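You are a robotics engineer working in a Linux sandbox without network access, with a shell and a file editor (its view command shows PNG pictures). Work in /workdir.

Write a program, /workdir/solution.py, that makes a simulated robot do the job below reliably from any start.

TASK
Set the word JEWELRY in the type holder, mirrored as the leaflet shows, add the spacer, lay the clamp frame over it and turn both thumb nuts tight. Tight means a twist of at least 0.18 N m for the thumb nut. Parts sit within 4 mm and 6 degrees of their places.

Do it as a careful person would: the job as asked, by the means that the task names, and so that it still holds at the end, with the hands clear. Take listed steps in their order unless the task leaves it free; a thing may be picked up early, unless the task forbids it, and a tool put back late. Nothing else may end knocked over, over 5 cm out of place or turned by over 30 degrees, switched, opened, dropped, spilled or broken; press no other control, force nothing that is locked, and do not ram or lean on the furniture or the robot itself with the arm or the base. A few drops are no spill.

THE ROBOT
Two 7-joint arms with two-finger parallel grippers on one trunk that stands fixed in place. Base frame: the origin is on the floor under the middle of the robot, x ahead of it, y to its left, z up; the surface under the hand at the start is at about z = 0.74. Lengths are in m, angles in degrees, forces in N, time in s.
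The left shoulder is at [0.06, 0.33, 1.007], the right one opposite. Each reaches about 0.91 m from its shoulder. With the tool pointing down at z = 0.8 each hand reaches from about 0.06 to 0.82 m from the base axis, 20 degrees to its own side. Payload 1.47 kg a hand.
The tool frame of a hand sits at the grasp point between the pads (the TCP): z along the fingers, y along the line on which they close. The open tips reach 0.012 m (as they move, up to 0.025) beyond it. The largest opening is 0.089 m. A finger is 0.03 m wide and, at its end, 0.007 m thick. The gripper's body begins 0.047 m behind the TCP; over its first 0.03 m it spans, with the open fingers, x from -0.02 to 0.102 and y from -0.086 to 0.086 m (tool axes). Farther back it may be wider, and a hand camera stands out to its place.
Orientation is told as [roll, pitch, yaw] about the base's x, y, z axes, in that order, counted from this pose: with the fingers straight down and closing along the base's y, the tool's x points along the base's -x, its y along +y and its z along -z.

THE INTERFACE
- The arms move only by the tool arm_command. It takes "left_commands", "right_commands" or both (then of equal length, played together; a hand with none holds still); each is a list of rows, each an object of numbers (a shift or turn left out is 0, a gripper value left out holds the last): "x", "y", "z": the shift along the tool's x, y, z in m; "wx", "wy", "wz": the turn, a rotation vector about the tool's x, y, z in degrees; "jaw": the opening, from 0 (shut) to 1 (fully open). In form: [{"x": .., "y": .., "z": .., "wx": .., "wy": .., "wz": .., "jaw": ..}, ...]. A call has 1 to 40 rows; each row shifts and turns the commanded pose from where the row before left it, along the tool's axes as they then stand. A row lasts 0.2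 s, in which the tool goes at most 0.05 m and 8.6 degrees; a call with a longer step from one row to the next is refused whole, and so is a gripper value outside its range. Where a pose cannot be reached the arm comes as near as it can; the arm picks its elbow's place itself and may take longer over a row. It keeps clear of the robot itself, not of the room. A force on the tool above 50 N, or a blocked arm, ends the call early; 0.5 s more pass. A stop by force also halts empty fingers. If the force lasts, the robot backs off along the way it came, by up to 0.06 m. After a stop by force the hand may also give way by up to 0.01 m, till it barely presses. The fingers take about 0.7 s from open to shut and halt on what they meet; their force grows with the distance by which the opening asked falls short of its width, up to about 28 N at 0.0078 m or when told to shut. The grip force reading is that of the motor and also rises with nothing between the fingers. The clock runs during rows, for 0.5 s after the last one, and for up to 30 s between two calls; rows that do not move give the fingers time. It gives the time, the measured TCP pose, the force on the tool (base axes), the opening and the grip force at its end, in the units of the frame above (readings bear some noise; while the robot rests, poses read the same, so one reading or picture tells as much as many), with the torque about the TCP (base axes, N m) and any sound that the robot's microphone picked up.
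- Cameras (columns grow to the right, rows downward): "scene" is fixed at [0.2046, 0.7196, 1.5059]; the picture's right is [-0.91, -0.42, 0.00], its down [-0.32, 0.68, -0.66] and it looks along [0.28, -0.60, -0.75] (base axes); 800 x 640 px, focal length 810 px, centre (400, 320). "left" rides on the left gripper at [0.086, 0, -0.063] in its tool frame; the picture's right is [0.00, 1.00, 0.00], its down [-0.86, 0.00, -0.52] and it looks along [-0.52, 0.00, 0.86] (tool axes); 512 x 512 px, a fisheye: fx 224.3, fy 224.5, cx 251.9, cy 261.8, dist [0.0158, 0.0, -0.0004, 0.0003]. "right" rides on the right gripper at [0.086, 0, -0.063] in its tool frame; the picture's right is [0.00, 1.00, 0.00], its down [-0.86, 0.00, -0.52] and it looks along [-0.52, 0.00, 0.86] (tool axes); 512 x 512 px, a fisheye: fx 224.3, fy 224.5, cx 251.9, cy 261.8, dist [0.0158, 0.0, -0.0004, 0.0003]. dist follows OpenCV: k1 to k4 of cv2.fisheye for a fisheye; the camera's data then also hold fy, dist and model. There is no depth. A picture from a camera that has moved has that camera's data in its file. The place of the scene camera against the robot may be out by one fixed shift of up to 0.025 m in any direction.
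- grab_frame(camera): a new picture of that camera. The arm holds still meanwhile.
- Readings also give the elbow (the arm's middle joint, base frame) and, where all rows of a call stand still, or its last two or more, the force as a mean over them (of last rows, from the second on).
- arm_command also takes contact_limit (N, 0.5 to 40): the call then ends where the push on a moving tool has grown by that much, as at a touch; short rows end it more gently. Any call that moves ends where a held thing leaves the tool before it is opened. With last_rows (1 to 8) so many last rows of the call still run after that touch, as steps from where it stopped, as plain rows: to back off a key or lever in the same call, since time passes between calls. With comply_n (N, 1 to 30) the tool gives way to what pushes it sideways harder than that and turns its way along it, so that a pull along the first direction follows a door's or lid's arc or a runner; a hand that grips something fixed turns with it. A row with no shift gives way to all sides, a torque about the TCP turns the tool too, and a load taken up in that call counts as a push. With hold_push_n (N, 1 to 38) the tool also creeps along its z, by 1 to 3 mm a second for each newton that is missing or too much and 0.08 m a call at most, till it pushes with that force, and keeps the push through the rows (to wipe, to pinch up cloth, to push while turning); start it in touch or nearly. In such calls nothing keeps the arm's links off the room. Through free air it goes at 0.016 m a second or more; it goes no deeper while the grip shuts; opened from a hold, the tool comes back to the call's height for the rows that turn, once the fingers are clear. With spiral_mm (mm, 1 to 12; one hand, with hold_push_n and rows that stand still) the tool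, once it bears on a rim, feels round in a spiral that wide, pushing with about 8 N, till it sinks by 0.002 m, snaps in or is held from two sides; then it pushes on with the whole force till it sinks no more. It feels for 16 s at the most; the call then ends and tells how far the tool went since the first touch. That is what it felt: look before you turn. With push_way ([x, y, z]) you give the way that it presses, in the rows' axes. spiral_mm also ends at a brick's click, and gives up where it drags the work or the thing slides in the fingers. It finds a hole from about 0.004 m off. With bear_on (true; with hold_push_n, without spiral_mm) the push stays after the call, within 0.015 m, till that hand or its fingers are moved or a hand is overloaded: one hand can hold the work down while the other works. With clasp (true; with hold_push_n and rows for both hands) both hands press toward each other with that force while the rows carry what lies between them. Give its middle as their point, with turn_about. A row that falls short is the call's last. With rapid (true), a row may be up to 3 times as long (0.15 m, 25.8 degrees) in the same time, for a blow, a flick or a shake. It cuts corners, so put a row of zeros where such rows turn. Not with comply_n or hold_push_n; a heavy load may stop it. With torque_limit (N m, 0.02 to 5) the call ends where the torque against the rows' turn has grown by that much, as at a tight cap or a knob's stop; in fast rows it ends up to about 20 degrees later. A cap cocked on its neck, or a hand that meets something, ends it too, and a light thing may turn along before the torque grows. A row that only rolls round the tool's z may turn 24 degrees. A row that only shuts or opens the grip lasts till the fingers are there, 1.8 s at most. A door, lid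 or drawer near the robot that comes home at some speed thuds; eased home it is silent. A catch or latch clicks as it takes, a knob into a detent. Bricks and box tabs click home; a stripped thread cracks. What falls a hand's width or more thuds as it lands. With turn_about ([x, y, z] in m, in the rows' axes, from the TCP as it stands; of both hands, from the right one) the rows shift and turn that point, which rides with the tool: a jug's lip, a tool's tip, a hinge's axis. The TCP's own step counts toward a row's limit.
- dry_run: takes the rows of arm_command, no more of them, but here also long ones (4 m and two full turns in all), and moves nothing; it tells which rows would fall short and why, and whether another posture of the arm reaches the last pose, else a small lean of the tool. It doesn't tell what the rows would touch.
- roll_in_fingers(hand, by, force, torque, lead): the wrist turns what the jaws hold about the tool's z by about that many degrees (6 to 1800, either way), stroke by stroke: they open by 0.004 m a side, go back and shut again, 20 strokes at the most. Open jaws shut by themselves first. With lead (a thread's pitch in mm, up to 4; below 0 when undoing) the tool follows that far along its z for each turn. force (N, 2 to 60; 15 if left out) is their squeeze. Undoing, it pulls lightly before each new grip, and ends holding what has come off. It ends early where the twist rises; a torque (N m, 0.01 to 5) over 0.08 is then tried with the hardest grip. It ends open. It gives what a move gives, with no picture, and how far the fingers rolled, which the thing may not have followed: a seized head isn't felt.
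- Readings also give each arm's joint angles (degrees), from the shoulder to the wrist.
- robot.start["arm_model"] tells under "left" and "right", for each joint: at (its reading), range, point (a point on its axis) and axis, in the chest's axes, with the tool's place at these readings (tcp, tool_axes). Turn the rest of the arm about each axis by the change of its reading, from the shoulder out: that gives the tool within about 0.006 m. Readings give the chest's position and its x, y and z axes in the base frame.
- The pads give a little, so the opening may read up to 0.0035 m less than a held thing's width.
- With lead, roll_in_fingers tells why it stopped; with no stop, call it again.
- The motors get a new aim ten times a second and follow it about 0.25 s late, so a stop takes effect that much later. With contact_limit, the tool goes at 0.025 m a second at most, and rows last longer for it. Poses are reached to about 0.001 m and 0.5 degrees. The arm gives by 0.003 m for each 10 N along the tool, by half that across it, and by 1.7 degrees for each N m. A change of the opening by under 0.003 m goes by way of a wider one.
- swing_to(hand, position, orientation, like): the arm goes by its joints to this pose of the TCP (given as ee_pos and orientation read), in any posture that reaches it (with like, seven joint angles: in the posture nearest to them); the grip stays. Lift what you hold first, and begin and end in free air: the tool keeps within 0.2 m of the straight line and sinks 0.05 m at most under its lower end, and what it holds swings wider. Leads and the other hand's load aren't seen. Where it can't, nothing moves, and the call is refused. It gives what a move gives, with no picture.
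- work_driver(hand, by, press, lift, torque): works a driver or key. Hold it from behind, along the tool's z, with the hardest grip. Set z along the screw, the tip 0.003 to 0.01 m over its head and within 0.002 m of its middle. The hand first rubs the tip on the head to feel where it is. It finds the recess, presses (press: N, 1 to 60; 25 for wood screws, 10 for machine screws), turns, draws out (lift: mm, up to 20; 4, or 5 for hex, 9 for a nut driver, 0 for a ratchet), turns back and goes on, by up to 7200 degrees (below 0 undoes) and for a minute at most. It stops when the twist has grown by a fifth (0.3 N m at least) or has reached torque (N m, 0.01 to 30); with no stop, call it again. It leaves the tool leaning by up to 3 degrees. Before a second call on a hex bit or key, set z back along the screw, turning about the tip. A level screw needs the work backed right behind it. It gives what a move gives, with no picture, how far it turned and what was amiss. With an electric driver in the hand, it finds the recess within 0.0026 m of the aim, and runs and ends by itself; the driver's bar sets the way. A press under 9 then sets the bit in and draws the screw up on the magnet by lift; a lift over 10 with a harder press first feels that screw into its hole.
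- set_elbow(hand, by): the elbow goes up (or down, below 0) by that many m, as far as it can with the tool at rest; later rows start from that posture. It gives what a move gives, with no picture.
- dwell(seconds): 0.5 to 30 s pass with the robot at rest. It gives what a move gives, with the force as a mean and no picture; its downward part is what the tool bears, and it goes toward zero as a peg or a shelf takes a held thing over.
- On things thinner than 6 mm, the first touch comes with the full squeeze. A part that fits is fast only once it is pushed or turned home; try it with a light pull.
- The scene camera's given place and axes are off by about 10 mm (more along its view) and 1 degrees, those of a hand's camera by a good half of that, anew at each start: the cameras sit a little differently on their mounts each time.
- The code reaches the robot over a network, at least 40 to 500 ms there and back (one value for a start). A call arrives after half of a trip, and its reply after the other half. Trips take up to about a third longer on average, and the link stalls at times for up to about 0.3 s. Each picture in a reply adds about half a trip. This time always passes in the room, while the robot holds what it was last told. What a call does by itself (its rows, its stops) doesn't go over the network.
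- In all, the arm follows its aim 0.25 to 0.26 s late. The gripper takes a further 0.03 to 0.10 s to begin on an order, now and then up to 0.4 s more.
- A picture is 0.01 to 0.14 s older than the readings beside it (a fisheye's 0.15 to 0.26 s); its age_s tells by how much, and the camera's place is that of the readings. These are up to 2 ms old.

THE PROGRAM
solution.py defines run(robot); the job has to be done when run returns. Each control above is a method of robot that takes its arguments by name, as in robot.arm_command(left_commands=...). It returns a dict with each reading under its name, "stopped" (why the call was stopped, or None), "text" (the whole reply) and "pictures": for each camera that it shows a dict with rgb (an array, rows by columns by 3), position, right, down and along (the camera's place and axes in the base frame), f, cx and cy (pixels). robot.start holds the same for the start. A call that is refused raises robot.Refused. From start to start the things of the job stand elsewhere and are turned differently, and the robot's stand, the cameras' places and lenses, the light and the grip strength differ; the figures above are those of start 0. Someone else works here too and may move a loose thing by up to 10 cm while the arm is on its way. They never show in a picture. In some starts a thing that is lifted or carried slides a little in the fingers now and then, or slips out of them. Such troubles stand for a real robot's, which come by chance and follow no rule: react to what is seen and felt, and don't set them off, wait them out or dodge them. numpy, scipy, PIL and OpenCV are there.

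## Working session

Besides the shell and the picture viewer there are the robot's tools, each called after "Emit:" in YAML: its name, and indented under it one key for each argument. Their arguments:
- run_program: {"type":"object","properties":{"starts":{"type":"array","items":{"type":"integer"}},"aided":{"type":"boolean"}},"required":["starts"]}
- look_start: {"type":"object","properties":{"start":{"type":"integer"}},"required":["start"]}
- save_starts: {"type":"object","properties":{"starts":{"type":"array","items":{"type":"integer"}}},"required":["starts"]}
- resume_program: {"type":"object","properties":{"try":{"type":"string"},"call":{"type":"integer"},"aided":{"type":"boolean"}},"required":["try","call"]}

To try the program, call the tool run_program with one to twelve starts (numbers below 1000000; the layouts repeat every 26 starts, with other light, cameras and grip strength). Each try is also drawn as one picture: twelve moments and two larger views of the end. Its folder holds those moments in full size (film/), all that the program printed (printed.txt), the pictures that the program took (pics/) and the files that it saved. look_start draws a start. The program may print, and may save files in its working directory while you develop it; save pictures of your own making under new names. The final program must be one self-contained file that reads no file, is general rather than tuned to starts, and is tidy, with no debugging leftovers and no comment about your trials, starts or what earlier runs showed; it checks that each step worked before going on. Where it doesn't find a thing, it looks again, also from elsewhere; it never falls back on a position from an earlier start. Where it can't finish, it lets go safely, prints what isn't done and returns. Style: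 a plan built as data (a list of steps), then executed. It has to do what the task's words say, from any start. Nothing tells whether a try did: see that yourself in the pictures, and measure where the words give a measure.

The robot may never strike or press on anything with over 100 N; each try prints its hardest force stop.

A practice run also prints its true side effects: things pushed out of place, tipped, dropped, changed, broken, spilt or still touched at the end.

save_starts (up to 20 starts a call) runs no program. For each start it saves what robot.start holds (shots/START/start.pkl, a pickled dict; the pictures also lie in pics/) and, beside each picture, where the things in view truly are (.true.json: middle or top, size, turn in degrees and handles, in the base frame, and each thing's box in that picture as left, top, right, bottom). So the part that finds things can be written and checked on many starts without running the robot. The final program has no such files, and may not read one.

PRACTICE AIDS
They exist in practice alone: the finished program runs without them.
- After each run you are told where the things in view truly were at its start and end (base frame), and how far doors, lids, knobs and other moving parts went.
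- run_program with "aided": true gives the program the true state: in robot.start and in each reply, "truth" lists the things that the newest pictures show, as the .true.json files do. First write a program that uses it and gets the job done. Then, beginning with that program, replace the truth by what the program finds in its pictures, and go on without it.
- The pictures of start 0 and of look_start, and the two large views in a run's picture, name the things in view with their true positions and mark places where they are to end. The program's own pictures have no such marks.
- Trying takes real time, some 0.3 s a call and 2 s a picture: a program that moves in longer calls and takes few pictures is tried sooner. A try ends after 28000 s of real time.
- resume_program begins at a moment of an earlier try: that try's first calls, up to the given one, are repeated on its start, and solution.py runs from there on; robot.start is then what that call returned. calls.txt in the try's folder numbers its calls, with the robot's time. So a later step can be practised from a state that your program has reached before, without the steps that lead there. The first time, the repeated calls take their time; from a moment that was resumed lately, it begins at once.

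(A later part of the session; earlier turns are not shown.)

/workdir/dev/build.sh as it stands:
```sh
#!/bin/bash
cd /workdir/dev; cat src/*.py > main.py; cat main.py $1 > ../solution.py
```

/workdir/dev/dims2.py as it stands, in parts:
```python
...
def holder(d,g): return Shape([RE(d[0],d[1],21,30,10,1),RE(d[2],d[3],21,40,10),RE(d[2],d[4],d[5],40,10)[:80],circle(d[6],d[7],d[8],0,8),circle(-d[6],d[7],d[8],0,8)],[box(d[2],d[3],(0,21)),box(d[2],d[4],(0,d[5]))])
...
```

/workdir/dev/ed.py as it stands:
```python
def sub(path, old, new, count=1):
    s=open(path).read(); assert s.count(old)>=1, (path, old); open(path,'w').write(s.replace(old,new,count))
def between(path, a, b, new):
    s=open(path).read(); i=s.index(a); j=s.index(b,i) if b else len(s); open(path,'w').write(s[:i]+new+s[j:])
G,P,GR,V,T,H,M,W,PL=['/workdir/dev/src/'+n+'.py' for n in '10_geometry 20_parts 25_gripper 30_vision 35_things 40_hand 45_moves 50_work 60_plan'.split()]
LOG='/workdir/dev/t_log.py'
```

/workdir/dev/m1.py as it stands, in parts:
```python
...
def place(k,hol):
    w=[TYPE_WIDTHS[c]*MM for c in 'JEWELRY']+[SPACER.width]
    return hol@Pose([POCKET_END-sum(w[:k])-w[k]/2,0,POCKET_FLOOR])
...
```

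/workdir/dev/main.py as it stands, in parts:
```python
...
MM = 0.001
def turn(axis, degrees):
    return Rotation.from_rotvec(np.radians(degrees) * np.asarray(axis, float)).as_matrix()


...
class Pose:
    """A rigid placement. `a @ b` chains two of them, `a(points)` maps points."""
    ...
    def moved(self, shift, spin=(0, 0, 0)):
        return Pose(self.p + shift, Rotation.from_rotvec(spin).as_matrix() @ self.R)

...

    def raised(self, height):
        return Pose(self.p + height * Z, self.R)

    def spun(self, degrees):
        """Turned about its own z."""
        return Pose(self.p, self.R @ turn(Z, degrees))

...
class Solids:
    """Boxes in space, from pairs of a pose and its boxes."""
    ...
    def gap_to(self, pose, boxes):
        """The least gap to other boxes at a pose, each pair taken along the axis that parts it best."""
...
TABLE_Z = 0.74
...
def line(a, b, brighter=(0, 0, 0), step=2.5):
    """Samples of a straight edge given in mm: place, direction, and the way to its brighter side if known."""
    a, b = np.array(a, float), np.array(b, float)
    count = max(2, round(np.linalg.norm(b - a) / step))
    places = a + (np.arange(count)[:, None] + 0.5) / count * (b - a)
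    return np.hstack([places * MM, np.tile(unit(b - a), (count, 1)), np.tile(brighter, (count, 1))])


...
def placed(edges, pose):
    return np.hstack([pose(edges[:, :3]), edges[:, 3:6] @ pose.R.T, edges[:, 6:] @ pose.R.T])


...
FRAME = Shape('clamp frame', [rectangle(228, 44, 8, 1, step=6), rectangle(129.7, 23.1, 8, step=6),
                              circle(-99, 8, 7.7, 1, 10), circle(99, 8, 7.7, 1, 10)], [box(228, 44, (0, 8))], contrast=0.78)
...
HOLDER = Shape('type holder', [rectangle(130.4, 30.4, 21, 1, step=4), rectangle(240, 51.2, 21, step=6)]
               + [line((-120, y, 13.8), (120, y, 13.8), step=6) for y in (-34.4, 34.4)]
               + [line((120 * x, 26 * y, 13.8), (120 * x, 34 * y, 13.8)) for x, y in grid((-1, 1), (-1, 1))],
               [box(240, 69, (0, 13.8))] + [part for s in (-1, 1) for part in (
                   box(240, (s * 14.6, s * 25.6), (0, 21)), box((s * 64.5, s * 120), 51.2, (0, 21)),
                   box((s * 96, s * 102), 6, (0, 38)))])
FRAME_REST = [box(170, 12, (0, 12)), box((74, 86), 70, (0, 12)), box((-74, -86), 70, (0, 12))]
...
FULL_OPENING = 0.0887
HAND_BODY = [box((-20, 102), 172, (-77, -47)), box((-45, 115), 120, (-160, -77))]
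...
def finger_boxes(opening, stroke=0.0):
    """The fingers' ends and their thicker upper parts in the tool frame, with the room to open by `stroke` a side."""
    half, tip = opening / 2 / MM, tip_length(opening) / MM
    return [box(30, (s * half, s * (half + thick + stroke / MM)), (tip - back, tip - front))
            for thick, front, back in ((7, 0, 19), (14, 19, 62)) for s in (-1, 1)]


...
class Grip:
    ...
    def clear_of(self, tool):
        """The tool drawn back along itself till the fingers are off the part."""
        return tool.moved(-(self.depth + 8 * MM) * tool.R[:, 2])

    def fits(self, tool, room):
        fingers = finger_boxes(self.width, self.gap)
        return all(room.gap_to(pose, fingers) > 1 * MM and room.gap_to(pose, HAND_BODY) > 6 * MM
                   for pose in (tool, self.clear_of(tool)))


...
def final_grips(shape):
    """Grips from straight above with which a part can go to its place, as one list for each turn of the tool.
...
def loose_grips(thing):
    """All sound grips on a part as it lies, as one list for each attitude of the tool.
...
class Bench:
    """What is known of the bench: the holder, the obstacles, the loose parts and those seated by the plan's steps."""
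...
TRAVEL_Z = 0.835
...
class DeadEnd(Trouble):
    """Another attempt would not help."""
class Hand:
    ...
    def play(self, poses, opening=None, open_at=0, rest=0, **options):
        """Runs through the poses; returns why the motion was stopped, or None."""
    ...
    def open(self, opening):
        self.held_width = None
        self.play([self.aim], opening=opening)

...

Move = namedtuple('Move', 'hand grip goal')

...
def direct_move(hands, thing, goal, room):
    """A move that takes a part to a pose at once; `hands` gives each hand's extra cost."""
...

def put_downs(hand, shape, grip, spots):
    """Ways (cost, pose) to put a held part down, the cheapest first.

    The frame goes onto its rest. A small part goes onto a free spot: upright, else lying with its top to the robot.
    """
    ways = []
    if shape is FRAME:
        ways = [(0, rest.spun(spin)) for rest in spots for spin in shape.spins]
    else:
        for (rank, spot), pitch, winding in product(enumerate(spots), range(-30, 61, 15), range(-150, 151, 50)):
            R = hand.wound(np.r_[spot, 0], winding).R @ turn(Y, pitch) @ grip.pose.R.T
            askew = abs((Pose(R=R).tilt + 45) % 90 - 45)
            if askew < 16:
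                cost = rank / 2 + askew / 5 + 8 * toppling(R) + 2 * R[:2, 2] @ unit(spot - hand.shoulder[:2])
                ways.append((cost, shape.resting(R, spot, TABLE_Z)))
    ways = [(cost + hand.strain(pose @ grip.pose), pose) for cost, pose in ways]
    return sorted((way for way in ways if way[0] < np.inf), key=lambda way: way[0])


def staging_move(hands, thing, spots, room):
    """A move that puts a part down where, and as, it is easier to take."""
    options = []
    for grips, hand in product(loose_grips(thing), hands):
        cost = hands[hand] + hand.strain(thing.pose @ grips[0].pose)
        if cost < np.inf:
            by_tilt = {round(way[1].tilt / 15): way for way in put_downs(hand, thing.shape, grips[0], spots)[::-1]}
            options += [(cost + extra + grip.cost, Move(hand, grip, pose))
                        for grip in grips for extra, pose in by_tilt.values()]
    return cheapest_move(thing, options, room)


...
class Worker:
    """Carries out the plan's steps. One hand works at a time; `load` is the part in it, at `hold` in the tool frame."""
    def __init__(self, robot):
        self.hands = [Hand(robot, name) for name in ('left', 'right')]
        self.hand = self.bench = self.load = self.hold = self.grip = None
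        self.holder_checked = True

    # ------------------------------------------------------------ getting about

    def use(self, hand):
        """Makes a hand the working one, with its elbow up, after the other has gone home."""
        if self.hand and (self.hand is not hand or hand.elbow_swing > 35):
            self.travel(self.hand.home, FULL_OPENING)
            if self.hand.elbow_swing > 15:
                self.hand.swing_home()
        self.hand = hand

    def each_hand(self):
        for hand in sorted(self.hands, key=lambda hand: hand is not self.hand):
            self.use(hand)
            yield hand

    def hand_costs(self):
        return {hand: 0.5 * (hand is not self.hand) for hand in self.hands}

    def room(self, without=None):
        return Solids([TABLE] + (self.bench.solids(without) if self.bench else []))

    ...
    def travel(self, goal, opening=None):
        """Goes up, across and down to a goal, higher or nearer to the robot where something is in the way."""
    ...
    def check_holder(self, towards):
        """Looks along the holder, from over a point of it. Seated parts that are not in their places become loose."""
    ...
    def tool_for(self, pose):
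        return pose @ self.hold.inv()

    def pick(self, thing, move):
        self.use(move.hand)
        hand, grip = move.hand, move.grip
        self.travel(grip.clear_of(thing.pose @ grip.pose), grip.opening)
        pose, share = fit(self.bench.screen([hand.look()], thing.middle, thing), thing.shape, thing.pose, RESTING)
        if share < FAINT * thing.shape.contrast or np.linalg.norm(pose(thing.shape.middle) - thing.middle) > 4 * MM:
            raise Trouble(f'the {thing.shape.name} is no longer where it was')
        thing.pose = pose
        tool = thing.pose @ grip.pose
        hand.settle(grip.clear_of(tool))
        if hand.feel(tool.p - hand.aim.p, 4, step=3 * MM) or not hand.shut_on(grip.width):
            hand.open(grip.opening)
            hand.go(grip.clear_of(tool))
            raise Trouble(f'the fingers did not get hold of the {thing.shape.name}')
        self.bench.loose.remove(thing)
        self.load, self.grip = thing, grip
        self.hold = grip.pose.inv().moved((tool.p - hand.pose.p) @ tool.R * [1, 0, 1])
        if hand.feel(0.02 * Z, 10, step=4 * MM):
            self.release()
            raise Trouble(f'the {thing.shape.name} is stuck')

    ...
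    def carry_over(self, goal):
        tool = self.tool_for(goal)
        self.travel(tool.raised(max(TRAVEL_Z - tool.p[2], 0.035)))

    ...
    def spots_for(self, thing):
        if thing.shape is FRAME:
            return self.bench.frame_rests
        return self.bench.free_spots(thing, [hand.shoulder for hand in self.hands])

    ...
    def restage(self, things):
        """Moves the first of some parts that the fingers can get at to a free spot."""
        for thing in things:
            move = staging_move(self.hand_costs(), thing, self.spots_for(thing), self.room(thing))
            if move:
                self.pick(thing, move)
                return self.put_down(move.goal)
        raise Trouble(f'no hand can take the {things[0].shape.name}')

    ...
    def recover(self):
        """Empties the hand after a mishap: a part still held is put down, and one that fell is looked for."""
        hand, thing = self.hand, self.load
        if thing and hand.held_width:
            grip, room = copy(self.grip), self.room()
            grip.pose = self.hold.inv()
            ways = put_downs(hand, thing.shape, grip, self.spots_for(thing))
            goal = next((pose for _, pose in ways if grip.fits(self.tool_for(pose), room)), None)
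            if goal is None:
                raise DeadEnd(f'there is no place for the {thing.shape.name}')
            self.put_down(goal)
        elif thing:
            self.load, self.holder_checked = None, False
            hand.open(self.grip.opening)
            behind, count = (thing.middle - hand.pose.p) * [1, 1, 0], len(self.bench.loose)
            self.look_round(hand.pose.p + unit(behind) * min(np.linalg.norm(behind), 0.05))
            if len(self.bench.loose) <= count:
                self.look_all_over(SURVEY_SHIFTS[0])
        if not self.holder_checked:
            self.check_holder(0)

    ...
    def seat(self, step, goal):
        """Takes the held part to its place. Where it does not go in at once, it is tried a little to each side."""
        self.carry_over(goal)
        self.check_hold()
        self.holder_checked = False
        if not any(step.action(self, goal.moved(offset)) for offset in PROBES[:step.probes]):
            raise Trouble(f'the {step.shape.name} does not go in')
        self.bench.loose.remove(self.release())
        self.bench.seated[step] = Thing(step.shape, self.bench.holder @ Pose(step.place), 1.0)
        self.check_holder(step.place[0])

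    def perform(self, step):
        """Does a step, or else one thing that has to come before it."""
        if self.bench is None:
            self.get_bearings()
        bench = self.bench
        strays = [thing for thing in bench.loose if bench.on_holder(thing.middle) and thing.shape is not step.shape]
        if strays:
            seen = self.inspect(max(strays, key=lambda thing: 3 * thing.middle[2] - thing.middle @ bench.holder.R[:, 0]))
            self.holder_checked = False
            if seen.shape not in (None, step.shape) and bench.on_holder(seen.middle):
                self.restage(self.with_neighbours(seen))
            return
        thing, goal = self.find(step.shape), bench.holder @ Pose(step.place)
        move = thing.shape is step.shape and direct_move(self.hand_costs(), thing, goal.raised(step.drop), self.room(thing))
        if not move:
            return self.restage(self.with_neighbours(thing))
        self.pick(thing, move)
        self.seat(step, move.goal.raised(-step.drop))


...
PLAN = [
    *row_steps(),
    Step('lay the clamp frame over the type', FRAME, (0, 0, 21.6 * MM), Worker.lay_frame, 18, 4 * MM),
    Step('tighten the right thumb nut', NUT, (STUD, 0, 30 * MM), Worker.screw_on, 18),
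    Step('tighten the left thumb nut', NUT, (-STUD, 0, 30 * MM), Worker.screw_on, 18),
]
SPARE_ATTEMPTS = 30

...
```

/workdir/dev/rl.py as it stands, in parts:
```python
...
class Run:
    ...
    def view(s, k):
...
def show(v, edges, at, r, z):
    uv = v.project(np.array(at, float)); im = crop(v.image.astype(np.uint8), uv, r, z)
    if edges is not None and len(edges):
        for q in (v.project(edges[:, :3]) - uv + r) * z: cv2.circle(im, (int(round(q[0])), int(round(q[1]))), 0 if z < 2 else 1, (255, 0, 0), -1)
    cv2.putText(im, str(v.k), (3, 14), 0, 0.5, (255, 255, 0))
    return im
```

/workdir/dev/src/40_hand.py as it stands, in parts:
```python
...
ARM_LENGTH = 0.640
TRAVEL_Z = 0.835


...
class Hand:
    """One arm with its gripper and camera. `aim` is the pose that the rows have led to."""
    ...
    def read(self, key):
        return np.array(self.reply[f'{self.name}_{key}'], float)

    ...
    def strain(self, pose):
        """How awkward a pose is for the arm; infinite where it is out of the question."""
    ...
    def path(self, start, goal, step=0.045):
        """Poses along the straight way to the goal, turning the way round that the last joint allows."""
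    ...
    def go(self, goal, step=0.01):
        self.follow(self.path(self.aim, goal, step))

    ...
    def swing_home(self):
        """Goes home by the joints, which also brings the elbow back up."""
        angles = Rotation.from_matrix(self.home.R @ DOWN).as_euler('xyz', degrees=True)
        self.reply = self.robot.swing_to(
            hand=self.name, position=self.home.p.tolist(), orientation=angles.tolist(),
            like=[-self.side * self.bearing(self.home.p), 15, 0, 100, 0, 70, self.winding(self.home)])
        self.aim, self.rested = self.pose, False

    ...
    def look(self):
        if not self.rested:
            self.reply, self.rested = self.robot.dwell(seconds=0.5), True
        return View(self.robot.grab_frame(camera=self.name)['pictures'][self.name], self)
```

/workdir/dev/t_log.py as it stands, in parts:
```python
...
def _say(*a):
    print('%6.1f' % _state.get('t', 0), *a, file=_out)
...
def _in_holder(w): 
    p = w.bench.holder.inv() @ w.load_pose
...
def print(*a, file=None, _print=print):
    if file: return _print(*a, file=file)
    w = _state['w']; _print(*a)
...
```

Emit:
resume_program:
  try: "014_start8"
  call: 119

```text
start 8: the program ran to its end; ended at 216 s after 2 calls; force stops 0; side effects: none; picture: runs/016_start8/film.png
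truly, at the start (base frame, m): letter j type middle [0.361, 0.189, 0.752], turned -139.0 degrees; letter e type middle [0.638, 0.224, 0.76], turned 44.0 degrees; letter w type middle [0.721, 0.0, 0.753], turned -70.0 degrees; letter e type middle [0.663, 0.006, 0.752], turned 165.0 degrees; letter l type middle [0.647, 0.081, 0.752], turned -177.0 degrees; letter r type middle [0.426, 0.172, 0.752], turned 41.0 degrees; letter y type middle [0.562, 0.363, 0.752], turned 119.0 degrees; spacer middle [0.487, 0.0, 0.75], turned -47.0 degrees; clamp frame middle [0.653, -0.289, 0.756], turned -8.0 degrees; thumb nut middle [0.405, -0.178, 0.747], turned 165.0 degrees; thumb nut middle [0.676, -0.103, 0.747], turned 43.0 degrees; letter f type middle [0.605, 0.175, 0.76], turned -86.0 degrees; type board middle [0.663, 0.227, 0.744], turned -88.0 degrees; type holder middle [0.584, 0.0, 0.759], turned -90.0 degrees; letter p type middle [0.723, 0.229, 0.76], turned -87.0 degrees; frame rest middle [0.653, -0.289, 0.746], turned -98.0 degrees
truly, at the end (base frame, m): letter j type middle [0.479, -0.098, 0.753], turned -136.0 degrees; letter e type middle [0.638, 0.224, 0.76], turned 44.0 degrees; letter w type middle [0.721, 0.0, 0.753], turned -70.0 degrees; letter e type middle [0.663, 0.006, 0.752], turned 165.0 degrees; letter l type middle [0.647, 0.081, 0.752], turned -177.0 degrees; letter r type middle [0.426, 0.172, 0.752], turned 41.0 degrees; letter y type middle [0.562, 0.363, 0.752], turned 119.0 degrees; spacer middle [0.476, 0.0, 0.75], turned -33.0 degrees; clamp frame middle [0.653, -0.289, 0.756], turned -8.0 degrees; thumb nut middle [0.405, -0.178, 0.747], turned 165.0 degrees; thumb nut middle [0.676, -0.103, 0.747], turned 43.0 degrees; ring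 box middle [0.564, -0.43, 0.757], turned -104.0 degrees; ring pad middle [0.554, -0.515, 0.749], turned -95.0 degrees; ring box middle [0.559, -0.6, 0.757], turned -84.0 degrees; earring box middle [0.681, -0.425, 0.765], turned 97.0 degrees; earring pad middle [0.669, -0.51, 0.748], turned -86.0 degrees
start left [ 0.453 -0.07   0.778] [  93.   36.  -44.  131.  172.   38. -149.] [0.0847 0.124  1.2205] 209.1 None
raised left [ 0.454 -0.07   0.93 ] [ 120.   18.  -73.  129.  156.   16. -141.] [0.0489 0.2118 1.2815] 211.1 None
home left [0.42  0.461 0.98 ] [ -11.  -18.   -8.  132.   -3.   65. -108.] [0.021  0.3315 1.3018] 215.4 None
```

Emit:
resume_program:
  try: "014_start8"
  call: 348

```text
start 8: the program ran to its end; ended at 613 s after 2 calls; force stops 0; side effects: none; picture: runs/017_start8/film.png
truly, at the start (base frame, m): letter j type middle [0.361, 0.189, 0.752], turned -139.0 degrees; letter e type middle [0.638, 0.224, 0.76], turned 44.0 degrees; letter w type middle [0.721, 0.0, 0.753], turned -70.0 degrees; letter e type middle [0.663, 0.006, 0.752], turned 165.0 degrees; letter l type middle [0.647, 0.081, 0.752], turned -177.0 degrees; letter r type middle [0.426, 0.172, 0.752], turned 41.0 degrees; letter y type middle [0.562, 0.363, 0.752], turned 119.0 degrees; spacer middle [0.487, 0.0, 0.75], turned -47.0 degrees; clamp frame middle [0.653, -0.289, 0.756], turned -8.0 degrees; thumb nut middle [0.405, -0.178, 0.747], turned 165.0 degrees; thumb nut middle [0.676, -0.103, 0.747], turned 43.0 degrees; letter f type middle [0.605, 0.175, 0.76], turned -86.0 degrees; type board middle [0.663, 0.227, 0.744], turned -88.0 degrees; type holder middle [0.584, 0.0, 0.759], turned -90.0 degrees; letter p type middle [0.723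, 0.229, 0.76], turned -87.0 degrees; frame rest middle [0.653, -0.289, 0.746], turned -98.0 degrees
truly, at the end (base frame, m): letter j type middle [0.584, -0.058, 0.766], turned -90.0 degrees; letter e type middle [0.584, -0.045, 0.766], turned -90.0 degrees; letter w type middle [0.584, -0.026, 0.766], turned -90.0 degrees; letter e type middle [0.584, -0.007, 0.766], turned -90.0 degrees; letter l type middle [0.583, 0.008, 0.766], turned -90.0 degrees; letter r type middle [0.426, 0.172, 0.752], turned 41.0 degrees; letter y type middle [0.562, 0.363, 0.752], turned 119.0 degrees; spacer middle [0.473, 0.002, 0.751], turned -33.0 degrees; clamp frame middle [0.653, -0.289, 0.756], turned -8.0 degrees; thumb nut middle [0.405, -0.178, 0.747], turned 165.0 degrees; thumb nut middle [0.676, -0.103, 0.747], turned 43.0 degrees; ring box middle [0.564, -0.43, 0.757], turned -104.0 degrees; ring pad middle [0.554, -0.515, 0.749], turned -95.0 degrees; ring box middle [0.559, -0.6, 0.757], turned -84.0 degrees; earring box middle [0.681, -0.425, 0.765], turned 97.0 degrees; earring pad middle [0.669, -0.51, 0.748], turned -86.0 degrees
start left [0.425 0.222 0.835] [  36.   23.  -25.  113. -167.  -47.    7.] [0.1985 0.2546 1.2625] 606.2 None
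raised left [0.425 0.223 0.93 ] [  40.   15.  -28.  106. -172.  -61.   12.] [0.1709 0.2709 1.2768] 608.1 None
home left [0.42 0.46 0.98] [ -10.  -18.   -8.  133.   -3.   65. -107.] [0.0194 0.33   1.3035] 612.5 None
```

```bash
cd /workdir/dev; cat > /tmp/e5.py <<'EOF'
import sys; sys.path.insert(0,'/workdir/dev')
from ed import *
sub(G,'''    def raised(self''','''    def is_like(self, other):
        return np.linalg.norm(other.p - self.p) < 6 * MM and np.sum(self.R * other.R) > 1 + 2 * np.cos(np.radians(20))

    def raised(self''')
between(M,"Move = namedtuple","def put_downs",'''Move = namedtuple('Move', 'hand grip start goal')


def cheapest_move(options, room, tried):
    """The cheapest of the options (cost, move) that both the arm and the room allow, or None.

    A move costs more for each earlier one that took hold, or was to let go, in the same way.
    """
    def price(option):
        cost, (hand, grip, start, goal) = option
        return cost + sum(3 * (start @ grip.pose).is_like(old.start @ old.grip.pose)
                          + (goal @ grip.pose).is_like(old.goal @ old.grip.pose) for old in tried if old.hand is hand)

    picks = {}
    for _, move in sorted(options, key=price):
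        hand, grip = move.hand, move.grip
        start, end = move.start @ grip.pose, move.goal @ grip.pose
        if grip not in picks:
            picks[grip] = grip.fits(start, room)
        if picks[grip] and hand.strain(start) + hand.strain(end) < np.inf and grip.fits(end, room):
            return move
    return None


def direct_moves(hands, thing, goal):
    """Options that take a part to a pose at once; `hands` gives each hand's extra cost."""
    spins = [0] if thing.shape.face is not None else thing.shape.spins
    for hand, grips, end in product(hands, final_grips(thing.shape), [goal.spun(spin) for spin in spins]):
        cost = hands[hand] + hand.strain(thing.pose @ grips[0].pose) + hand.strain(end @ grips[0].pose)
        yield from ((cost + grip.cost, Move(hand, grip, thing.pose, end)) for grip in grips if cost < np.inf)


''')
between(M,"def staging_move(",None,'''def staging_moves(hands, thing, spots):
    """Options that put a part down where, and as, it is easier to take."""
    for grips, hand in product(loose_grips(thing), hands):
        cost = hands[hand] + hand.strain(thing.pose @ grips[0].pose)
        if cost < np.inf:
            ways = put_downs(hand, thing.shape, grips[0], spots)
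            for grip, (extra, pose) in product(grips, {round(way[1].tilt / 15): way for way in ways[::-1]}.values()):
                yield cost + extra + grip.cost, Move(hand, grip, thing.pose, pose)


''')
between(W,'    def use(self, hand):','    def each_hand','''    def use(self, hand):
        """Makes a hand the working one, in an easy posture, after the other has gone home."""
        if self.hand and (self.hand is not hand or hand.is_contorted):
            self.go_home()
        self.hand = hand

    def go_home(self):
        hand = self.hand
        if hand.is_contorted:
            hand.go(hand.aim.raised(max(SWING_Z - hand.aim.p[2], 0)), 0.04)
        else:
            self.travel(hand.home, FULL_OPENING)
        if hand.is_contorted or hand.elbow_swing > 15:
            hand.swing_home()

''')
sub(H,"TRAVEL_Z = 0.835\n","TRAVEL_Z, SWING_Z = 0.835, 0.94\n")
sub(W,"        self.holder_checked = True\n\n","        self.holder_checked, self.tried = True, []\n\n")
sub(W,'''        self.use(move.hand)
        hand, grip = move.hand, move.grip
''','''        self.tried.append(move)
        self.use(move.hand)
        hand, grip = move.hand, move.grip
''')
sub(W,"move = staging_move(self.hand_costs(), thing, self.spots_for(thing), self.room(thing))","move = self.choose(thing, staging_moves(self.hand_costs(), thing, self.spots_for(thing)))")
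sub(W,"move = thing.shape is step.shape and direct_move(self.hand_costs(), thing, goal.raised(step.drop), self.room(thing))","move = thing.shape is step.shape and self.choose(thing, direct_moves(self.hand_costs(), thing, goal.raised(step.drop)))")
sub(W,'''    def pick(self, thing, move):''','''    def choose(self, thing, options):
        return cheapest_move(options, self.room(thing), self.tried)

    def pick(self, thing, move):''')
sub(W,'''        self.check_holder(step.place[0])
''','''        self.tried = []
        self.check_holder(step.place[0])
''')
sub(PL,"SPARE_ATTEMPTS = 30","SPARE_ATTEMPTS = 50")
EOF
python3 /tmp/e5.py; ./build.sh t_log.py; cat m1.py | head -40; cat > o4.py <<'EOF'
"""Replays move choice at each pick of logged runs."""
from rl import *
def worker(r,k):
    v=r.view(k); n=[i for i,l in enumerate(r.log) if l['holder']][0]
    if not hasattr(r,'b'):
        nt=Bench.note; Bench.note=lambda *a:None; r.b=Bench([r.view(i) for i in range(n)],r.view(n).holder); Bench.note=nt
        r.b.frame_rests=[t.pose for t in r.view(n).loose if t.shape is FRAME]
        r.b.boards+=[(Pose([*p.p[:2],TABLE_Z],turn(Z,p.yaw)),FRAME_REST) for p in r.b.frame_rests]
    w=Worker(types.SimpleNamespace(start=v.l['last'])); b=w.bench=r.b; b.holder=v.holder; b.loose=v.loose; b.seated=dict(zip(PLAN,v.seated))
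    w.hand=[h for h in w.hands if h.name==v.l['hand']][0]
    return w,v
def say(m): return m and '%s w%.1f g%.1f at%s pitch %d->%d tilt %d'%(m.hand.name,m.grip.width*1e3,m.grip.gap*1e3,(m.grip.pose.p*1e3).round(),*[np.degrees(np.arcsin((p@m.grip.pose).R[2,0])) for p in (m.start,m.goal)],m.goal.tilt)
if __name__=='__main__':
  for name in sys.argv[1:]:
    r=Run(name); n=0
    for k,l in enumerate(r.log):
        if 'pick' in l['tag'] and n<16:
            w,v=worker(r,k); t=min(v.loose,key=lambda t:np.linalg.norm((t.middle-v.tool.p)[:2])); step=[s for s in PLAN if s.text==l['step']][0]; t0=time.time(); n+=1
            if 'restage' in l['tag']:
                m=w.choose(t,staging_moves(w.hand_costs(),t,w.spots_for(t))); t1=time.time(); w.tried=[m]
                print(name,k,'RESTAGE',t.shape.name,'t%d'%t.pose.tilt,say(m),'%.1fs'%(t1-t0),'| then',say(m and w.choose(t,staging_moves(w.hand_costs(),t,w.spots_for(t)))),'%.1fs'%(time.time()-t1))
                if name=='014_start11': break
            else:
                m=w.choose(t,direct_moves(w.hand_costs(),t,(w.bench.holder@Pose(step.place)).raised(step.drop)))
                if not m or m.hand.name!=l['hand'] or np.linalg.norm((m.grip.clear_of(t.pose@m.grip.pose)).p-v.tool.p)>0.003: print(name,k,t.shape.name,'differs',say(m))
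EOF
export OMP_NUM_THREADS=1 OPENBLAS_NUM_THREADS=1; (timeout 500 python3 o4.py 013_start10 013_start17 013_start18 013_start2 013_start20 014_start11 > /tmp/o1a.txt 2>&1 &  timeout 500 python3 o4.py 013_start3 013_start6 013_start7 014_start8 > /tmp/o1b.txt 2>&1; wait); cut -c1-220 /tmp/o1a.txt /tmp/o1b.txt
```

```text
from data import *
import sys
def place(k,hol):
    w=[TYPE_WIDTHS[c]*MM for c in 'JEWELRY']+[SPACER.width]
    return hol@Pose([POCKET_END-sum(w[:k])-w[k]/2,0,POCKET_FLOOR])
for s in STARTS:
    V,H,hol=load(s); S=[v for v in V if v.tag in('survey','calib')]
    b=Bench(S,hol); hands={h:0 for h in H.values()}; print(s,len(b.loose),end=': ')
    for k,sh in enumerate([LETTERS[c] for c in 'JEWELRY']+[SPACER,FRAME,NUT,NUT]):
        t=best([t for t in b.loose if t.shape is sh])
        goal=place(k,hol) if k<8 else hol@Pose([0,0,0.0216+0.003]) if k==8 else hol@Pose([STUD*(2*k-19),0,0.030])
        for it in range(4):
            room=Solids(b.solids(t)+[TABLE]); t0=time.time()
            m=direct_move(hands,t,goal,room)
            if m: break
            m=staging_move(hands,t,b.free_spots(t,[h.shoulder for h in hands])[:2],room)
            if not m: print('[NONE %.1fs]'%(time.time()-t0),end=' '); break
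            pk=t.pose@m.grip.pose; pl=m.goal@m.grip.pose
            print('[stage t%d->%d %s pitch %d,%d w%.0f gap%.1f c%.1f %.1fs]'%(t.pose.tilt,m.goal.tilt,m.hand.name[0],np.degrees(np.arcsin(pk.R[2,0])),np.degrees(np.arcsin(pl.R[2,0])),m.grip.width*1e3,m.grip.gap*1e3,m.grip.cost,time.time()-t0),end=' ')
            t.pose=m.goal if m.goal.tilt>40 else sh.resting(turn(Z,m.goal.yaw),m.goal.p,TABLE_Z)
        if m: print(sh.name.replace('letter ','')[0]+':%s%.1f(%d,%d)'%(m.hand.name[0],m.grip.cost,m.hand.winding(t.pose@m.grip.pose),m.hand.winding(m.goal@m.grip.pose)),end=' ')
        b.loose.remove(t); t.pose=goal; b.seated[k]=t
    print()
013_start10 22 RESTAGE letter J t0 left w20.9 g5.0 at[-13.   0.  34.] pitch 30->29 tilt 0 0.4s | then left w11.5 g5.0 at[ 0. -6. 30.] pitch 45->45 tilt 0 0.6s
013_start10 38 RESTAGE letter J t0 left w20.9 g5.0 at[-18.   0.  32.] pitch 15->14 tilt 0 0.4s | then left w20.9 g5.0 at[-9.  0. 36.] pitch 30->29 tilt 0 0.5s
013_start10 46 RESTAGE letter J t89 left w20.9 g5.0 at[-25.   0.  26.] pitch 44->-30 tilt 14 0.5s | then right w20.9 g5.0 at[-25.   0.  26.] pitch 44->-30 tilt 14 0.6s
013_start10 49 letter J differs left w20.9 g5.0 at[ 0.  0. 35.] pitch 0->0 tilt 0
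013_start10 72 RESTAGE letter E t89 right w20.9 g5.0 at[-19.   0.  25.] pitch 0->0 tilt 89 0.8s | then right w20.9 g5.0 at[-23.   0.  31.] pitch -14->59 tilt 15 0.9s
013_start10 75 RESTAGE letter E t89 right w20.9 g5.0 at[-19.   0.  25.] pitch 0->0 tilt 89 0.8s | then right w20.9 g5.0 at[-23.   0.  31.] pitch -14->59 tilt 15 0.9s
013_start10 78 RESTAGE letter E t89 right w20.9 g5.0 at[-19.   0.  25.] pitch 0->0 tilt 89 0.8s | then right w20.9 g5.0 at[-23.   0.  31.] pitch -14->59 tilt 15 0.8s
013_start10 81 RESTAGE letter E t89 right w20.9 g5.0 at[-19.   0.  25.] pitch 0->0 tilt 89 0.7s | then right w20.9 g5.0 at[-23.   0.  31.] pitch -14->59 tilt 15 0.9s
013_start10 84 RESTAGE letter E t89 right w20.9 g5.0 at[-19.   0.  25.] pitch 0->0 tilt 89 0.8s | then right w20.9 g5.0 at[-23.   0.  31.] pitch -14->59 tilt 15 0.9s
013_start10 87 RESTAGE letter E t89 right w20.9 g5.0 at[-19.   0.  25.] pitch 0->0 tilt 89 0.8s | then right w20.9 g5.0 at[-23.   0.  31.] pitch -14->59 tilt 15 0.9s
013_start10 90 RESTAGE letter E t89 right w20.9 g5.0 at[-19.   0.  25.] pitch 0->0 tilt 89 0.8s | then right w20.9 g5.0 at[-23.   0.  31.] pitch -14->59 tilt 15 0.9s
013_start10 93 RESTAGE letter E t89 right w20.9 g5.0 at[-19.   0.  25.] pitch 0->0 tilt 89 0.8s | then right w20.9 g5.0 at[-23.   0.  31.] pitch -14->59 tilt 15 0.9s
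013_start10 96 RESTAGE letter E t89 right w20.9 g5.0 at[-19.   0.  25.] pitch 0->0 tilt 89 0.8s | then right w20.9 g5.0 at[-23.   0.  31.] pitch -14->59 tilt 15 0.9s
013_start18 35 letter E differs left w20.9 g5.0 at[-10.   0.  35.] pitch 0->0 tilt 0
013_start18 55 RESTAGE letter R t0 left w16.4 g5.0 at[ 0. -1. 30.] pitch 15->14 tilt 0 0.5s | then left w16.4 g5.0 at[ 0. -9. 30.] pitch 15->14 tilt 0 0.6s
013_start2 56 RESTAGE letter R t0 left w16.4 g5.0 at[ 0.  0. 30.] pitch 0->0 tilt 0 0.4s | then left w20.9 g5.0 at[-6.  0. 37.] pitch 15->14 tilt 0 0.6s
013_start20 22 RESTAGE letter J t89 left w20.9 g5.0 at[-21.   0.  25.] pitch 0->0 tilt 89 0.6s | then left w20.9 g5.0 at[-21.   0.  24.] pitch 0->0 tilt 90 0.6s
013_start20 25 RESTAGE letter J t89 left w20.9 g5.0 at[25.  0. 27.] pitch -29->60 tilt 0 1.1s | then right w20.9 g5.0 at[25.  0. 27.] pitch -29->59 tilt 0 1.2s
014_start11 35 RESTAGE letter E t89 right w20.9 g5.0 at[-21.   0.  24.] pitch 0->0 tilt 90 0.8s | then right w20.9 g5.0 at[-23.   0.  31.] pitch -14->59 tilt 14 1.0s
013_start3 35 RESTAGE letter E t0 left w14.5 g5.0 at[ 0.  0. 34.] pitch 0->0 tilt 0 0.4s | then left w14.5 g5.0 at[ 0. -8. 34.] pitch 0->0 tilt 0 0.6s
013_start3 51 letter W differs left w20.9 g5.0 at[-5.  0. 35.] pitch 0->0 tilt 0
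013_start3 84 spacer differs left w20.9 g5.0 at[10.  0. 35.] pitch 0->0 tilt 0
013_start6 37 letter E differs right w20.9 g5.0 at[-10.   0.  35.] pitch 0->0 tilt 0
013_start6 49 RESTAGE letter L t90 right w20.9 g5.0 at[20. -0. 32.] pitch 60->-29 tilt 0 0.7s | then right w20.9 g5.0 at[21. -0. 24.] pitch 0->0 tilt 90 0.8s
013_start6 52 RESTAGE letter L t89 left w26.8 g5.0 at[-24.   0.  11.] pitch 14->14 tilt 90 0.6s | then left w26.8 g5.0 at[-26.   0.   3.] pitch 14->14 tilt 90 0.7s
013_start6 55 RESTAGE letter L t89 left w20.9 g5.0 at[20. -0. 32.] pitch 59->-29 tilt 0 0.7s | then left w20.9 g5.0 at[21. -0. 24.] pitch 0->0 tilt 90 0.8s
013_start6 98 RESTAGE spacer t0 right w13.8 g5.0 at[ 0.  1. 30.] pitch 15->14 tilt 0 0.4s | then right w13.8 g5.0 at[ 0.  9. 30.] pitch 15->14 tilt 0 0.5s
013_start7 37 RESTAGE letter E t89 left w20.9 g5.0 at[-19.   0.  24.] pitch 0->0 tilt 90 0.7s | then left w20.9 g5.0 at[-19.   0.  25.] pitch 0->0 tilt 89 0.8s
013_start7 44 RESTAGE letter E t90 left w20.9 g5.0 at[-20.   0.  32.] pitch 60->-29 tilt 0 0.8s | then left w20.9 g5.0 at[-19.   0.  24.] pitch 0->0 tilt 90 0.8s
013_start7 67 RESTAGE spacer t0 left w13.8 g5.0 at[ 0.  0. 28.] pitch 0->0 tilt 0 0.4s | then left w13.8 g5.0 at[ 0. -8. 28.] pitch 0->0 tilt 0 0.6s
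014_start8 30 RESTAGE letter J t101 left w11.5 g5.0 at[ 0. 22. 18.] pitch -26->60 tilt 14 0.9s | then left w11.5 g5.0 at[-0. 17. 12.] pitch 11->0 tilt 90 1.0s
014_start8 43 RESTAGE letter W t0 right w22.9 g5.0 at[ 0. -1. 30.] pitch 15->14 tilt 0 0.5s | then right w22.9 g5.0 at[ 0. -9. 30.] pitch 15->14 tilt 0 0.5s
014_start8 64 RESTAGE letter L t89 left w20.9 g5.0 at[-23.   0.  31.] pitch -14->60 tilt 14 0.8s | then left w20.9 g5.0 at[-21.   0.  25.] pitch 0->0 tilt 89 0.9s
```

```bash
cd /workdir/dev; cat > /tmp/s5.py <<'EOF'
import sys; sys.path.insert(0,'/workdir/dev')
from o4 import *
r=Run('014_start11')
for k in [k for k,l in enumerate(r.log) if 'pick' in l['tag']][2:5]:
    w,v=worker(r,k); t=min(v.loose,key=lambda t:np.linalg.norm((t.middle-v.tool.p)[:2]))
    m=w.choose(t,staging_moves(w.hand_costs(),t,w.spots_for(t))); tool=t.pose@m.grip.pose; F=finger_boxes(m.grip.width,m.grip.gap)
    print(k,t.shape.name,'tool',tool.p*1e3,'seen from',v.tool.p*1e3,'J gaps',[round(Solids([v.seated[0].solid]).gap_to(tool,[f])*1e3,1) for f in F],'holder',round(Solids([(v.holder,HOLDER.boxes)]).gap_to(tool,F)*1e3,1))
v=r.view(35)
E=[]
for b in finger_boxes(v.opening):
    lo,hi=b/MM
    for x in (lo[0],hi[0]):
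        for y in (lo[1],hi[1]): E.append(line((x,y,lo[2]),(x,y,hi[2]),step=1.5))
E=placed(np.vstack(E),v.tool)
cv2.imwrite('/tmp/a.png',np.hstack([show(v,None,v.tool([0,0,0.008]),100,3),show(v,E,v.tool([0,0,0.008]),100,3)])[...,::-1])
EOF
python3 /tmp/s5.py; cat > t_exp.py <<'EOF'

def run(robot):
    h = Hand(robot, 'right')
    def say(t): print(t, (h.pose.p * 1e3).round(1), h.read('contact_force'), h.read('wrist_torque'), h.opening, h.reply.get('stopped'))
    say('start'); h.look()
EOF
./build.sh t_exp.py
```

```text
35 letter E tool [566.42 -92.8  789.29] seen from [567.95 -92.33 806.86] J gaps [np.float64(1.2), np.float64(31.5), np.float64(4.2), np.float64(31.5)] holder 3.2
38 letter P tool [567.83 -95.84 795.63] seen from [567.6  -92.47 809.37] J gaps [np.float64(31.0), np.float64(3.2), np.float64(33.5), np.float64(9.0)] holder 5.4
44 letter P tool [567.67 -95.93 795.63] seen from [565.17 -93.07 809.78] J gaps [np.float64(30.9), np.float64(3.0), np.float64(33.4), np.float64(9.0)] holder 5.4
```

View /tmp/a.png

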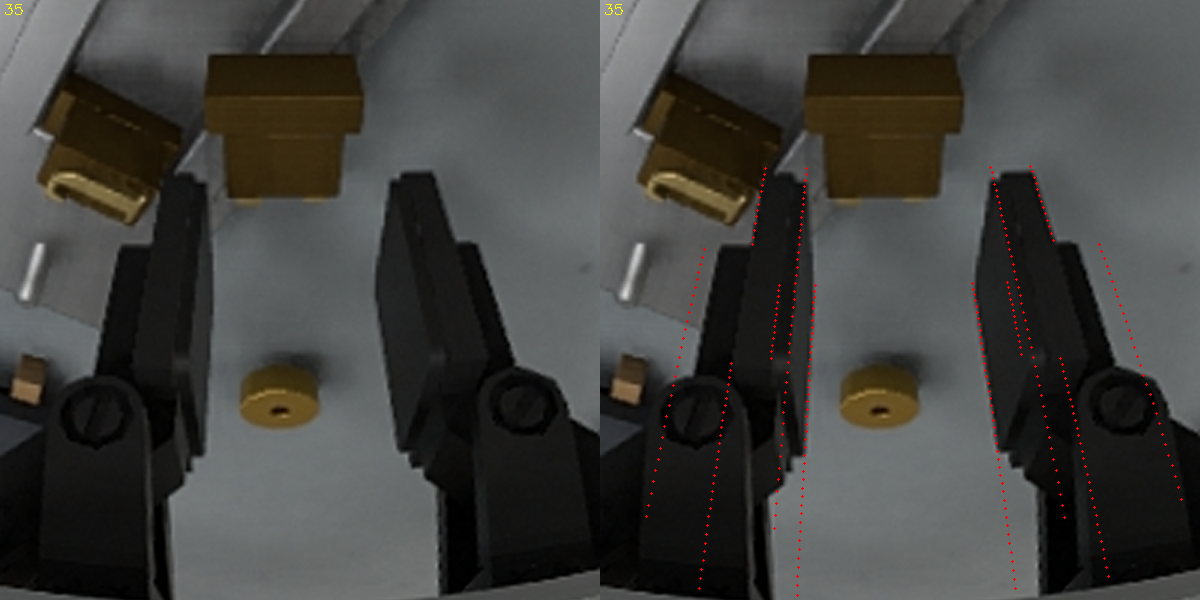

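Emit:
resume_program:
  try: "014_start11"
  call: 142

```text
start 11: the program ran to its end; ended at 215 s after 1 calls; force stops 0; side effects: ty j is still touched; picture: runs/018_start11/film.png
truly, at the start (base frame, m): letter j type middle [0.698, 0.052, 0.752], turned -129.0 degrees; letter e type middle [0.605, 0.037, 0.752], turned 175.0 degrees; letter w type middle [0.713, 0.179, 0.753], turned 147.0 degrees; letter e type middle [0.34, 0.198, 0.753], turned -81.0 degrees; letter l type middle [0.405, -0.051, 0.752], turned -165.0 degrees; letter r type middle [0.484, 0.319, 0.752], turned -124.0 degrees; letter y type middle [0.634, 0.325, 0.752], turned -48.0 degrees; spacer middle [0.704, -0.02, 0.75], turned -82.0 degrees; clamp frame middle [0.483, -0.279, 0.756], turned 11.0 degrees; thumb nut middle [0.63, -0.189, 0.747], turned -157.0 degrees; thumb nut middle [0.402, -0.103, 0.747], turned 1.0 degrees; letter f type middle [0.504, 0.13, 0.76], turned -88.0 degrees; type board middle [0.564, 0.18, 0.744], turned -90.0 degrees; letter p type middle [0.624, 0.18, 0.76], turned -89.0 degrees; frame rest middle [0.483, -0.279, 0.746], turned -79.0 degrees; type holder middle [0.534, -0.05, 0.759], turned -90.0 degrees
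truly, at the end (base frame, m): letter j type middle [0.534, -0.108, 0.766], turned -90.0 degrees; letter e type middle [0.605, 0.037, 0.752], turned 175.0 degrees; letter w type middle [0.713, 0.179, 0.753], turned 147.0 degrees; letter e type middle [0.559, -0.083, 0.769], turned 178.0 degrees; letter l type middle [0.405, -0.051, 0.752], turned -165.0 degrees; letter r type middle [0.484, 0.319, 0.752], turned -124.0 degrees; letter y type middle [0.634, 0.325, 0.752], turned -48.0 degrees; spacer middle [0.704, -0.02, 0.75], turned -82.0 degrees; clamp frame middle [0.483, -0.279, 0.756], turned 11.0 degrees; thumb nut middle [0.63, -0.189, 0.747], turned -157.0 degrees; thumb nut middle [0.402, -0.103, 0.747], turned 1.0 degrees; type holder middle [0.534, -0.05, 0.759], turned -90.0 degrees; frame rest middle [0.483, -0.279, 0.746], turned -79.0 degrees; letter f type middle [0.504, 0.13, 0.76], turned -88.0 degrees; type board middle [0.564, 0.18, 0.744], turned -90.0 degrees; letter p type middle [0.624, 0.18, 0.76], turned -89.0 degrees
start [567.  -92.6 795.7] [-0.1 -0.5  0.4] [0.01 0.05 0.02] 0.031 stopped in row 7 (right hand): the force on the tool changed by as much as was asked; the commanded pose now lies on the row's line, as far along as the tool got
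```

```bash
cd /workdir/dev; cat > /tmp/e6.py <<'EOF'
import sys; sys.path.insert(0,'/workdir/dev')
from ed import *
between(GR,'    def fits(self, tool, room):','\n\nGAPS','''    def leeway(self, tool, room):
        """The room that the hand has to spare at the tool's pose and on its way there; it doesn't fit below zero."""
        fingers = finger_boxes(self.width, self.gap)
        return min(min(room.gap_to(pose, fingers) - 1 * MM, room.gap_to(pose, HAND_BODY) - 6 * MM)
                   for pose in (tool, self.clear_of(tool)))
''')
between(M,"def cheapest_move","def direct_moves",'''def cheapest_move(options, room, tried):
    """The cheapest of the options (cost, move) that both the arm and the room allow, or None.

    A move costs more where the fingers come down close to something, and where it repeats one of the tried moves.
    """
    def repeats(move):
        return sum(3 * (move.start @ move.grip.pose).is_like(old.start @ old.grip.pose)
                   + (move.goal @ move.grip.pose).is_like(old.goal @ old.grip.pose) for old in tried if old.hand is move.hand)

    chosen, least, leeways = None, np.inf, {}
    for cost, move in sorted(((cost + repeats(move), move) for cost, move in options), key=itemgetter(0)):
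        if cost >= least:
            break
        hand, grip = move.hand, move.grip
        start, end = move.start @ grip.pose, move.goal @ grip.pose
        if grip not in leeways:
            leeways[grip] = grip.leeway(start, room)
        cost += 1.5 * max(2 - leeways[grip] / MM, 0)
        if (leeways[grip] > 0 and cost < least and hand.strain(start) + hand.strain(end) < np.inf
                and grip.leeway(end, room) > 0):
            chosen, least = move, cost
    return chosen


''')
sub(W,"if grip.fits(self.tool_for(pose), room))","if grip.leeway(self.tool_for(pose), room) > 0)")
EOF
python3 /tmp/e6.py; cat > t_drop.py <<'EOF'

SPARE_ATTEMPTS = 70
_seat = Worker.seat; _done = {}
def _dropping(w, step, goal):
    if 'rng' not in _state: _state['rng'] = np.random.default_rng(int(abs(w.bench.holder.p[0]) * 1e8) % 9973)
    rng = _state['rng']
    if step not in _done and rng.random() < (0.35 if step.shape.face is not None else 0.75):
        _done[step] = 1
        if rng.random() < (0.8 if step.shape.face is not None else 0.55):
            off = w.bench.holder.R @ [rng.normal(0, 0.025), rng.normal(0, 0.014), 0]
            w.carry_over(goal.moved(off, Z * rng.normal(0, 0.3)))
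        else:
            h = w.hand; up = h.aim.raised(TRAVEL_Z - h.aim.p[2]); end = w.tool_for(goal); way = h.path(up, end.raised(TRAVEL_Z - end.p[2]), 0.01)
            w.travel(way[int(rng.uniform(0.1, 0.8) * len(way))])
        _say(' FORCED DROP', step.shape.name, _in_holder(w))
        h = w.hand; width = h.held_width; h.open(width + 0.008); h.held_width = width; h.play([h.aim], opening=0)
    _seat(w, step, goal)
Worker.seat = _dropping
_perf = Worker.perform
def _limited(w, step):
    key = (step, len(w.bench.seated) if w.bench else 0); _done[key] = _done.get(key, 0) + 1
    if _done[key] > 14: raise DeadEnd('stress limit')
    _perf(w, step)
Worker.perform = _limited
EOF
cat t_log.py t_drop.py > t_both.py; ./build.sh t_both.py; export OMP_NUM_THREADS=1 OPENBLAS_NUM_THREADS=1; (timeout 500 python3 o4.py 013_start17 013_start18 013_start2 013_start20 014_start11 > /tmp/o1a.txt 2>&1 &  timeout 500 python3 o4.py 013_start3 013_start6 013_start7 014_start8 > /tmp/o1b.txt 2>&1; wait); cut -c1-130 /tmp/o1a.txt /tmp/o1b.txt; python3 -m pyflakes main.py 2>&1 | head
```

```text
013_start18 35 letter E differs left w20.9 g5.0 at[-10.   0.  35.] pitch 0->0 tilt 0
013_start18 55 RESTAGE letter R t0 left w16.4 g5.0 at[ 0. -1. 32.] pitch 15->14 tilt 0 0.4s | then left w16.4 g5.0 at[ 0. -9. 32.]
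013_start2 56 RESTAGE letter R t0 left w16.4 g5.0 at[ 0.  0. 30.] pitch 0->0 tilt 0 0.4s | then left w20.9 g5.0 at[-6.  0. 37.] pi
013_start20 22 RESTAGE letter J t89 left w20.9 g5.0 at[-23.   0.  25.] pitch 0->0 tilt 89 0.5s | then left w20.9 g5.0 at[-23.   0.
013_start20 25 RESTAGE letter J t89 left w20.9 g5.0 at[25. -0. 32.] pitch 59->-29 tilt 0 1.0s | then left w20.9 g5.0 at[25.  0. 27
014_start11 35 RESTAGE letter E t89 right w26.8 g5.0 at[-21.   0.   0.] pitch 0->0 tilt 90 0.8s | then right w20.9 g2.5 at[-23.   
013_start3 35 RESTAGE letter E t0 left w14.5 g5.0 at[ 0.  0. 38.] pitch 0->0 tilt 0 0.4s | then left w20.9 g5.0 at[ 6.  0. 37.] pi
013_start3 51 letter W differs left w20.9 g5.0 at[-5.  0. 35.] pitch 0->0 tilt 0
013_start3 84 spacer differs left w20.9 g5.0 at[10.  0. 35.] pitch 0->0 tilt 0
013_start6 37 letter E differs right w20.9 g5.0 at[-10.   0.  35.] pitch 0->0 tilt 0
013_start6 49 RESTAGE letter L t90 right w20.9 g5.0 at[21. -0. 34.] pitch 60->-29 tilt 0 0.7s | then right w20.9 g5.0 at[23. -0. 2
013_start6 52 RESTAGE letter L t89 left w26.8 g5.0 at[-26.   0.  11.] pitch 14->14 tilt 90 1.1s | then left w26.8 g5.0 at[-28.   0
013_start6 55 RESTAGE letter L t89 left w20.9 g5.0 at[21. -0. 34.] pitch 59->-29 tilt 0 0.7s | then left w20.9 g5.0 at[23. -0. 24.
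013_start6 98 RESTAGE spacer t0 right w13.8 g5.0 at[ 0.  2. 32.] pitch 15->14 tilt 0 0.3s | then right w13.8 g5.0 at[ 0. 10. 32.] 
013_start7 37 RESTAGE letter E t89 left w20.9 g5.0 at[-21.   0.  24.] pitch 0->0 tilt 90 0.7s | then left w20.9 g5.0 at[-21.   0. 
013_start7 44 RESTAGE letter E t90 left w20.9 g5.0 at[-21.   0.  34.] pitch 60->-29 tilt 0 0.7s | then left w20.9 g5.0 at[-21.   0
013_start7 67 RESTAGE spacer t0 left w13.8 g5.0 at[ 0.  0. 30.] pitch 0->0 tilt 0 0.4s | then left w13.8 g5.0 at[ 0. -8. 30.] pitc
014_start8 30 RESTAGE letter J t101 left w11.5 g5.0 at[ 0. 24. 19.] pitch -26->60 tilt 14 0.8s | then left w11.5 g5.0 at[-0. 19. 1
014_start8 43 RESTAGE letter W t0 right w22.9 g5.0 at[ 0. -1. 32.] pitch 15->14 tilt 0 0.4s | then right w22.9 g5.0 at[ 0. -9. 32.
014_start8 64 RESTAGE letter L t89 left w20.9 g5.0 at[-23.   0.  25.] pitch 0->0 tilt 89 0.7s | then right w20.9 g5.0 at[-23.   0.
python3.13: No module named pyflakes
```

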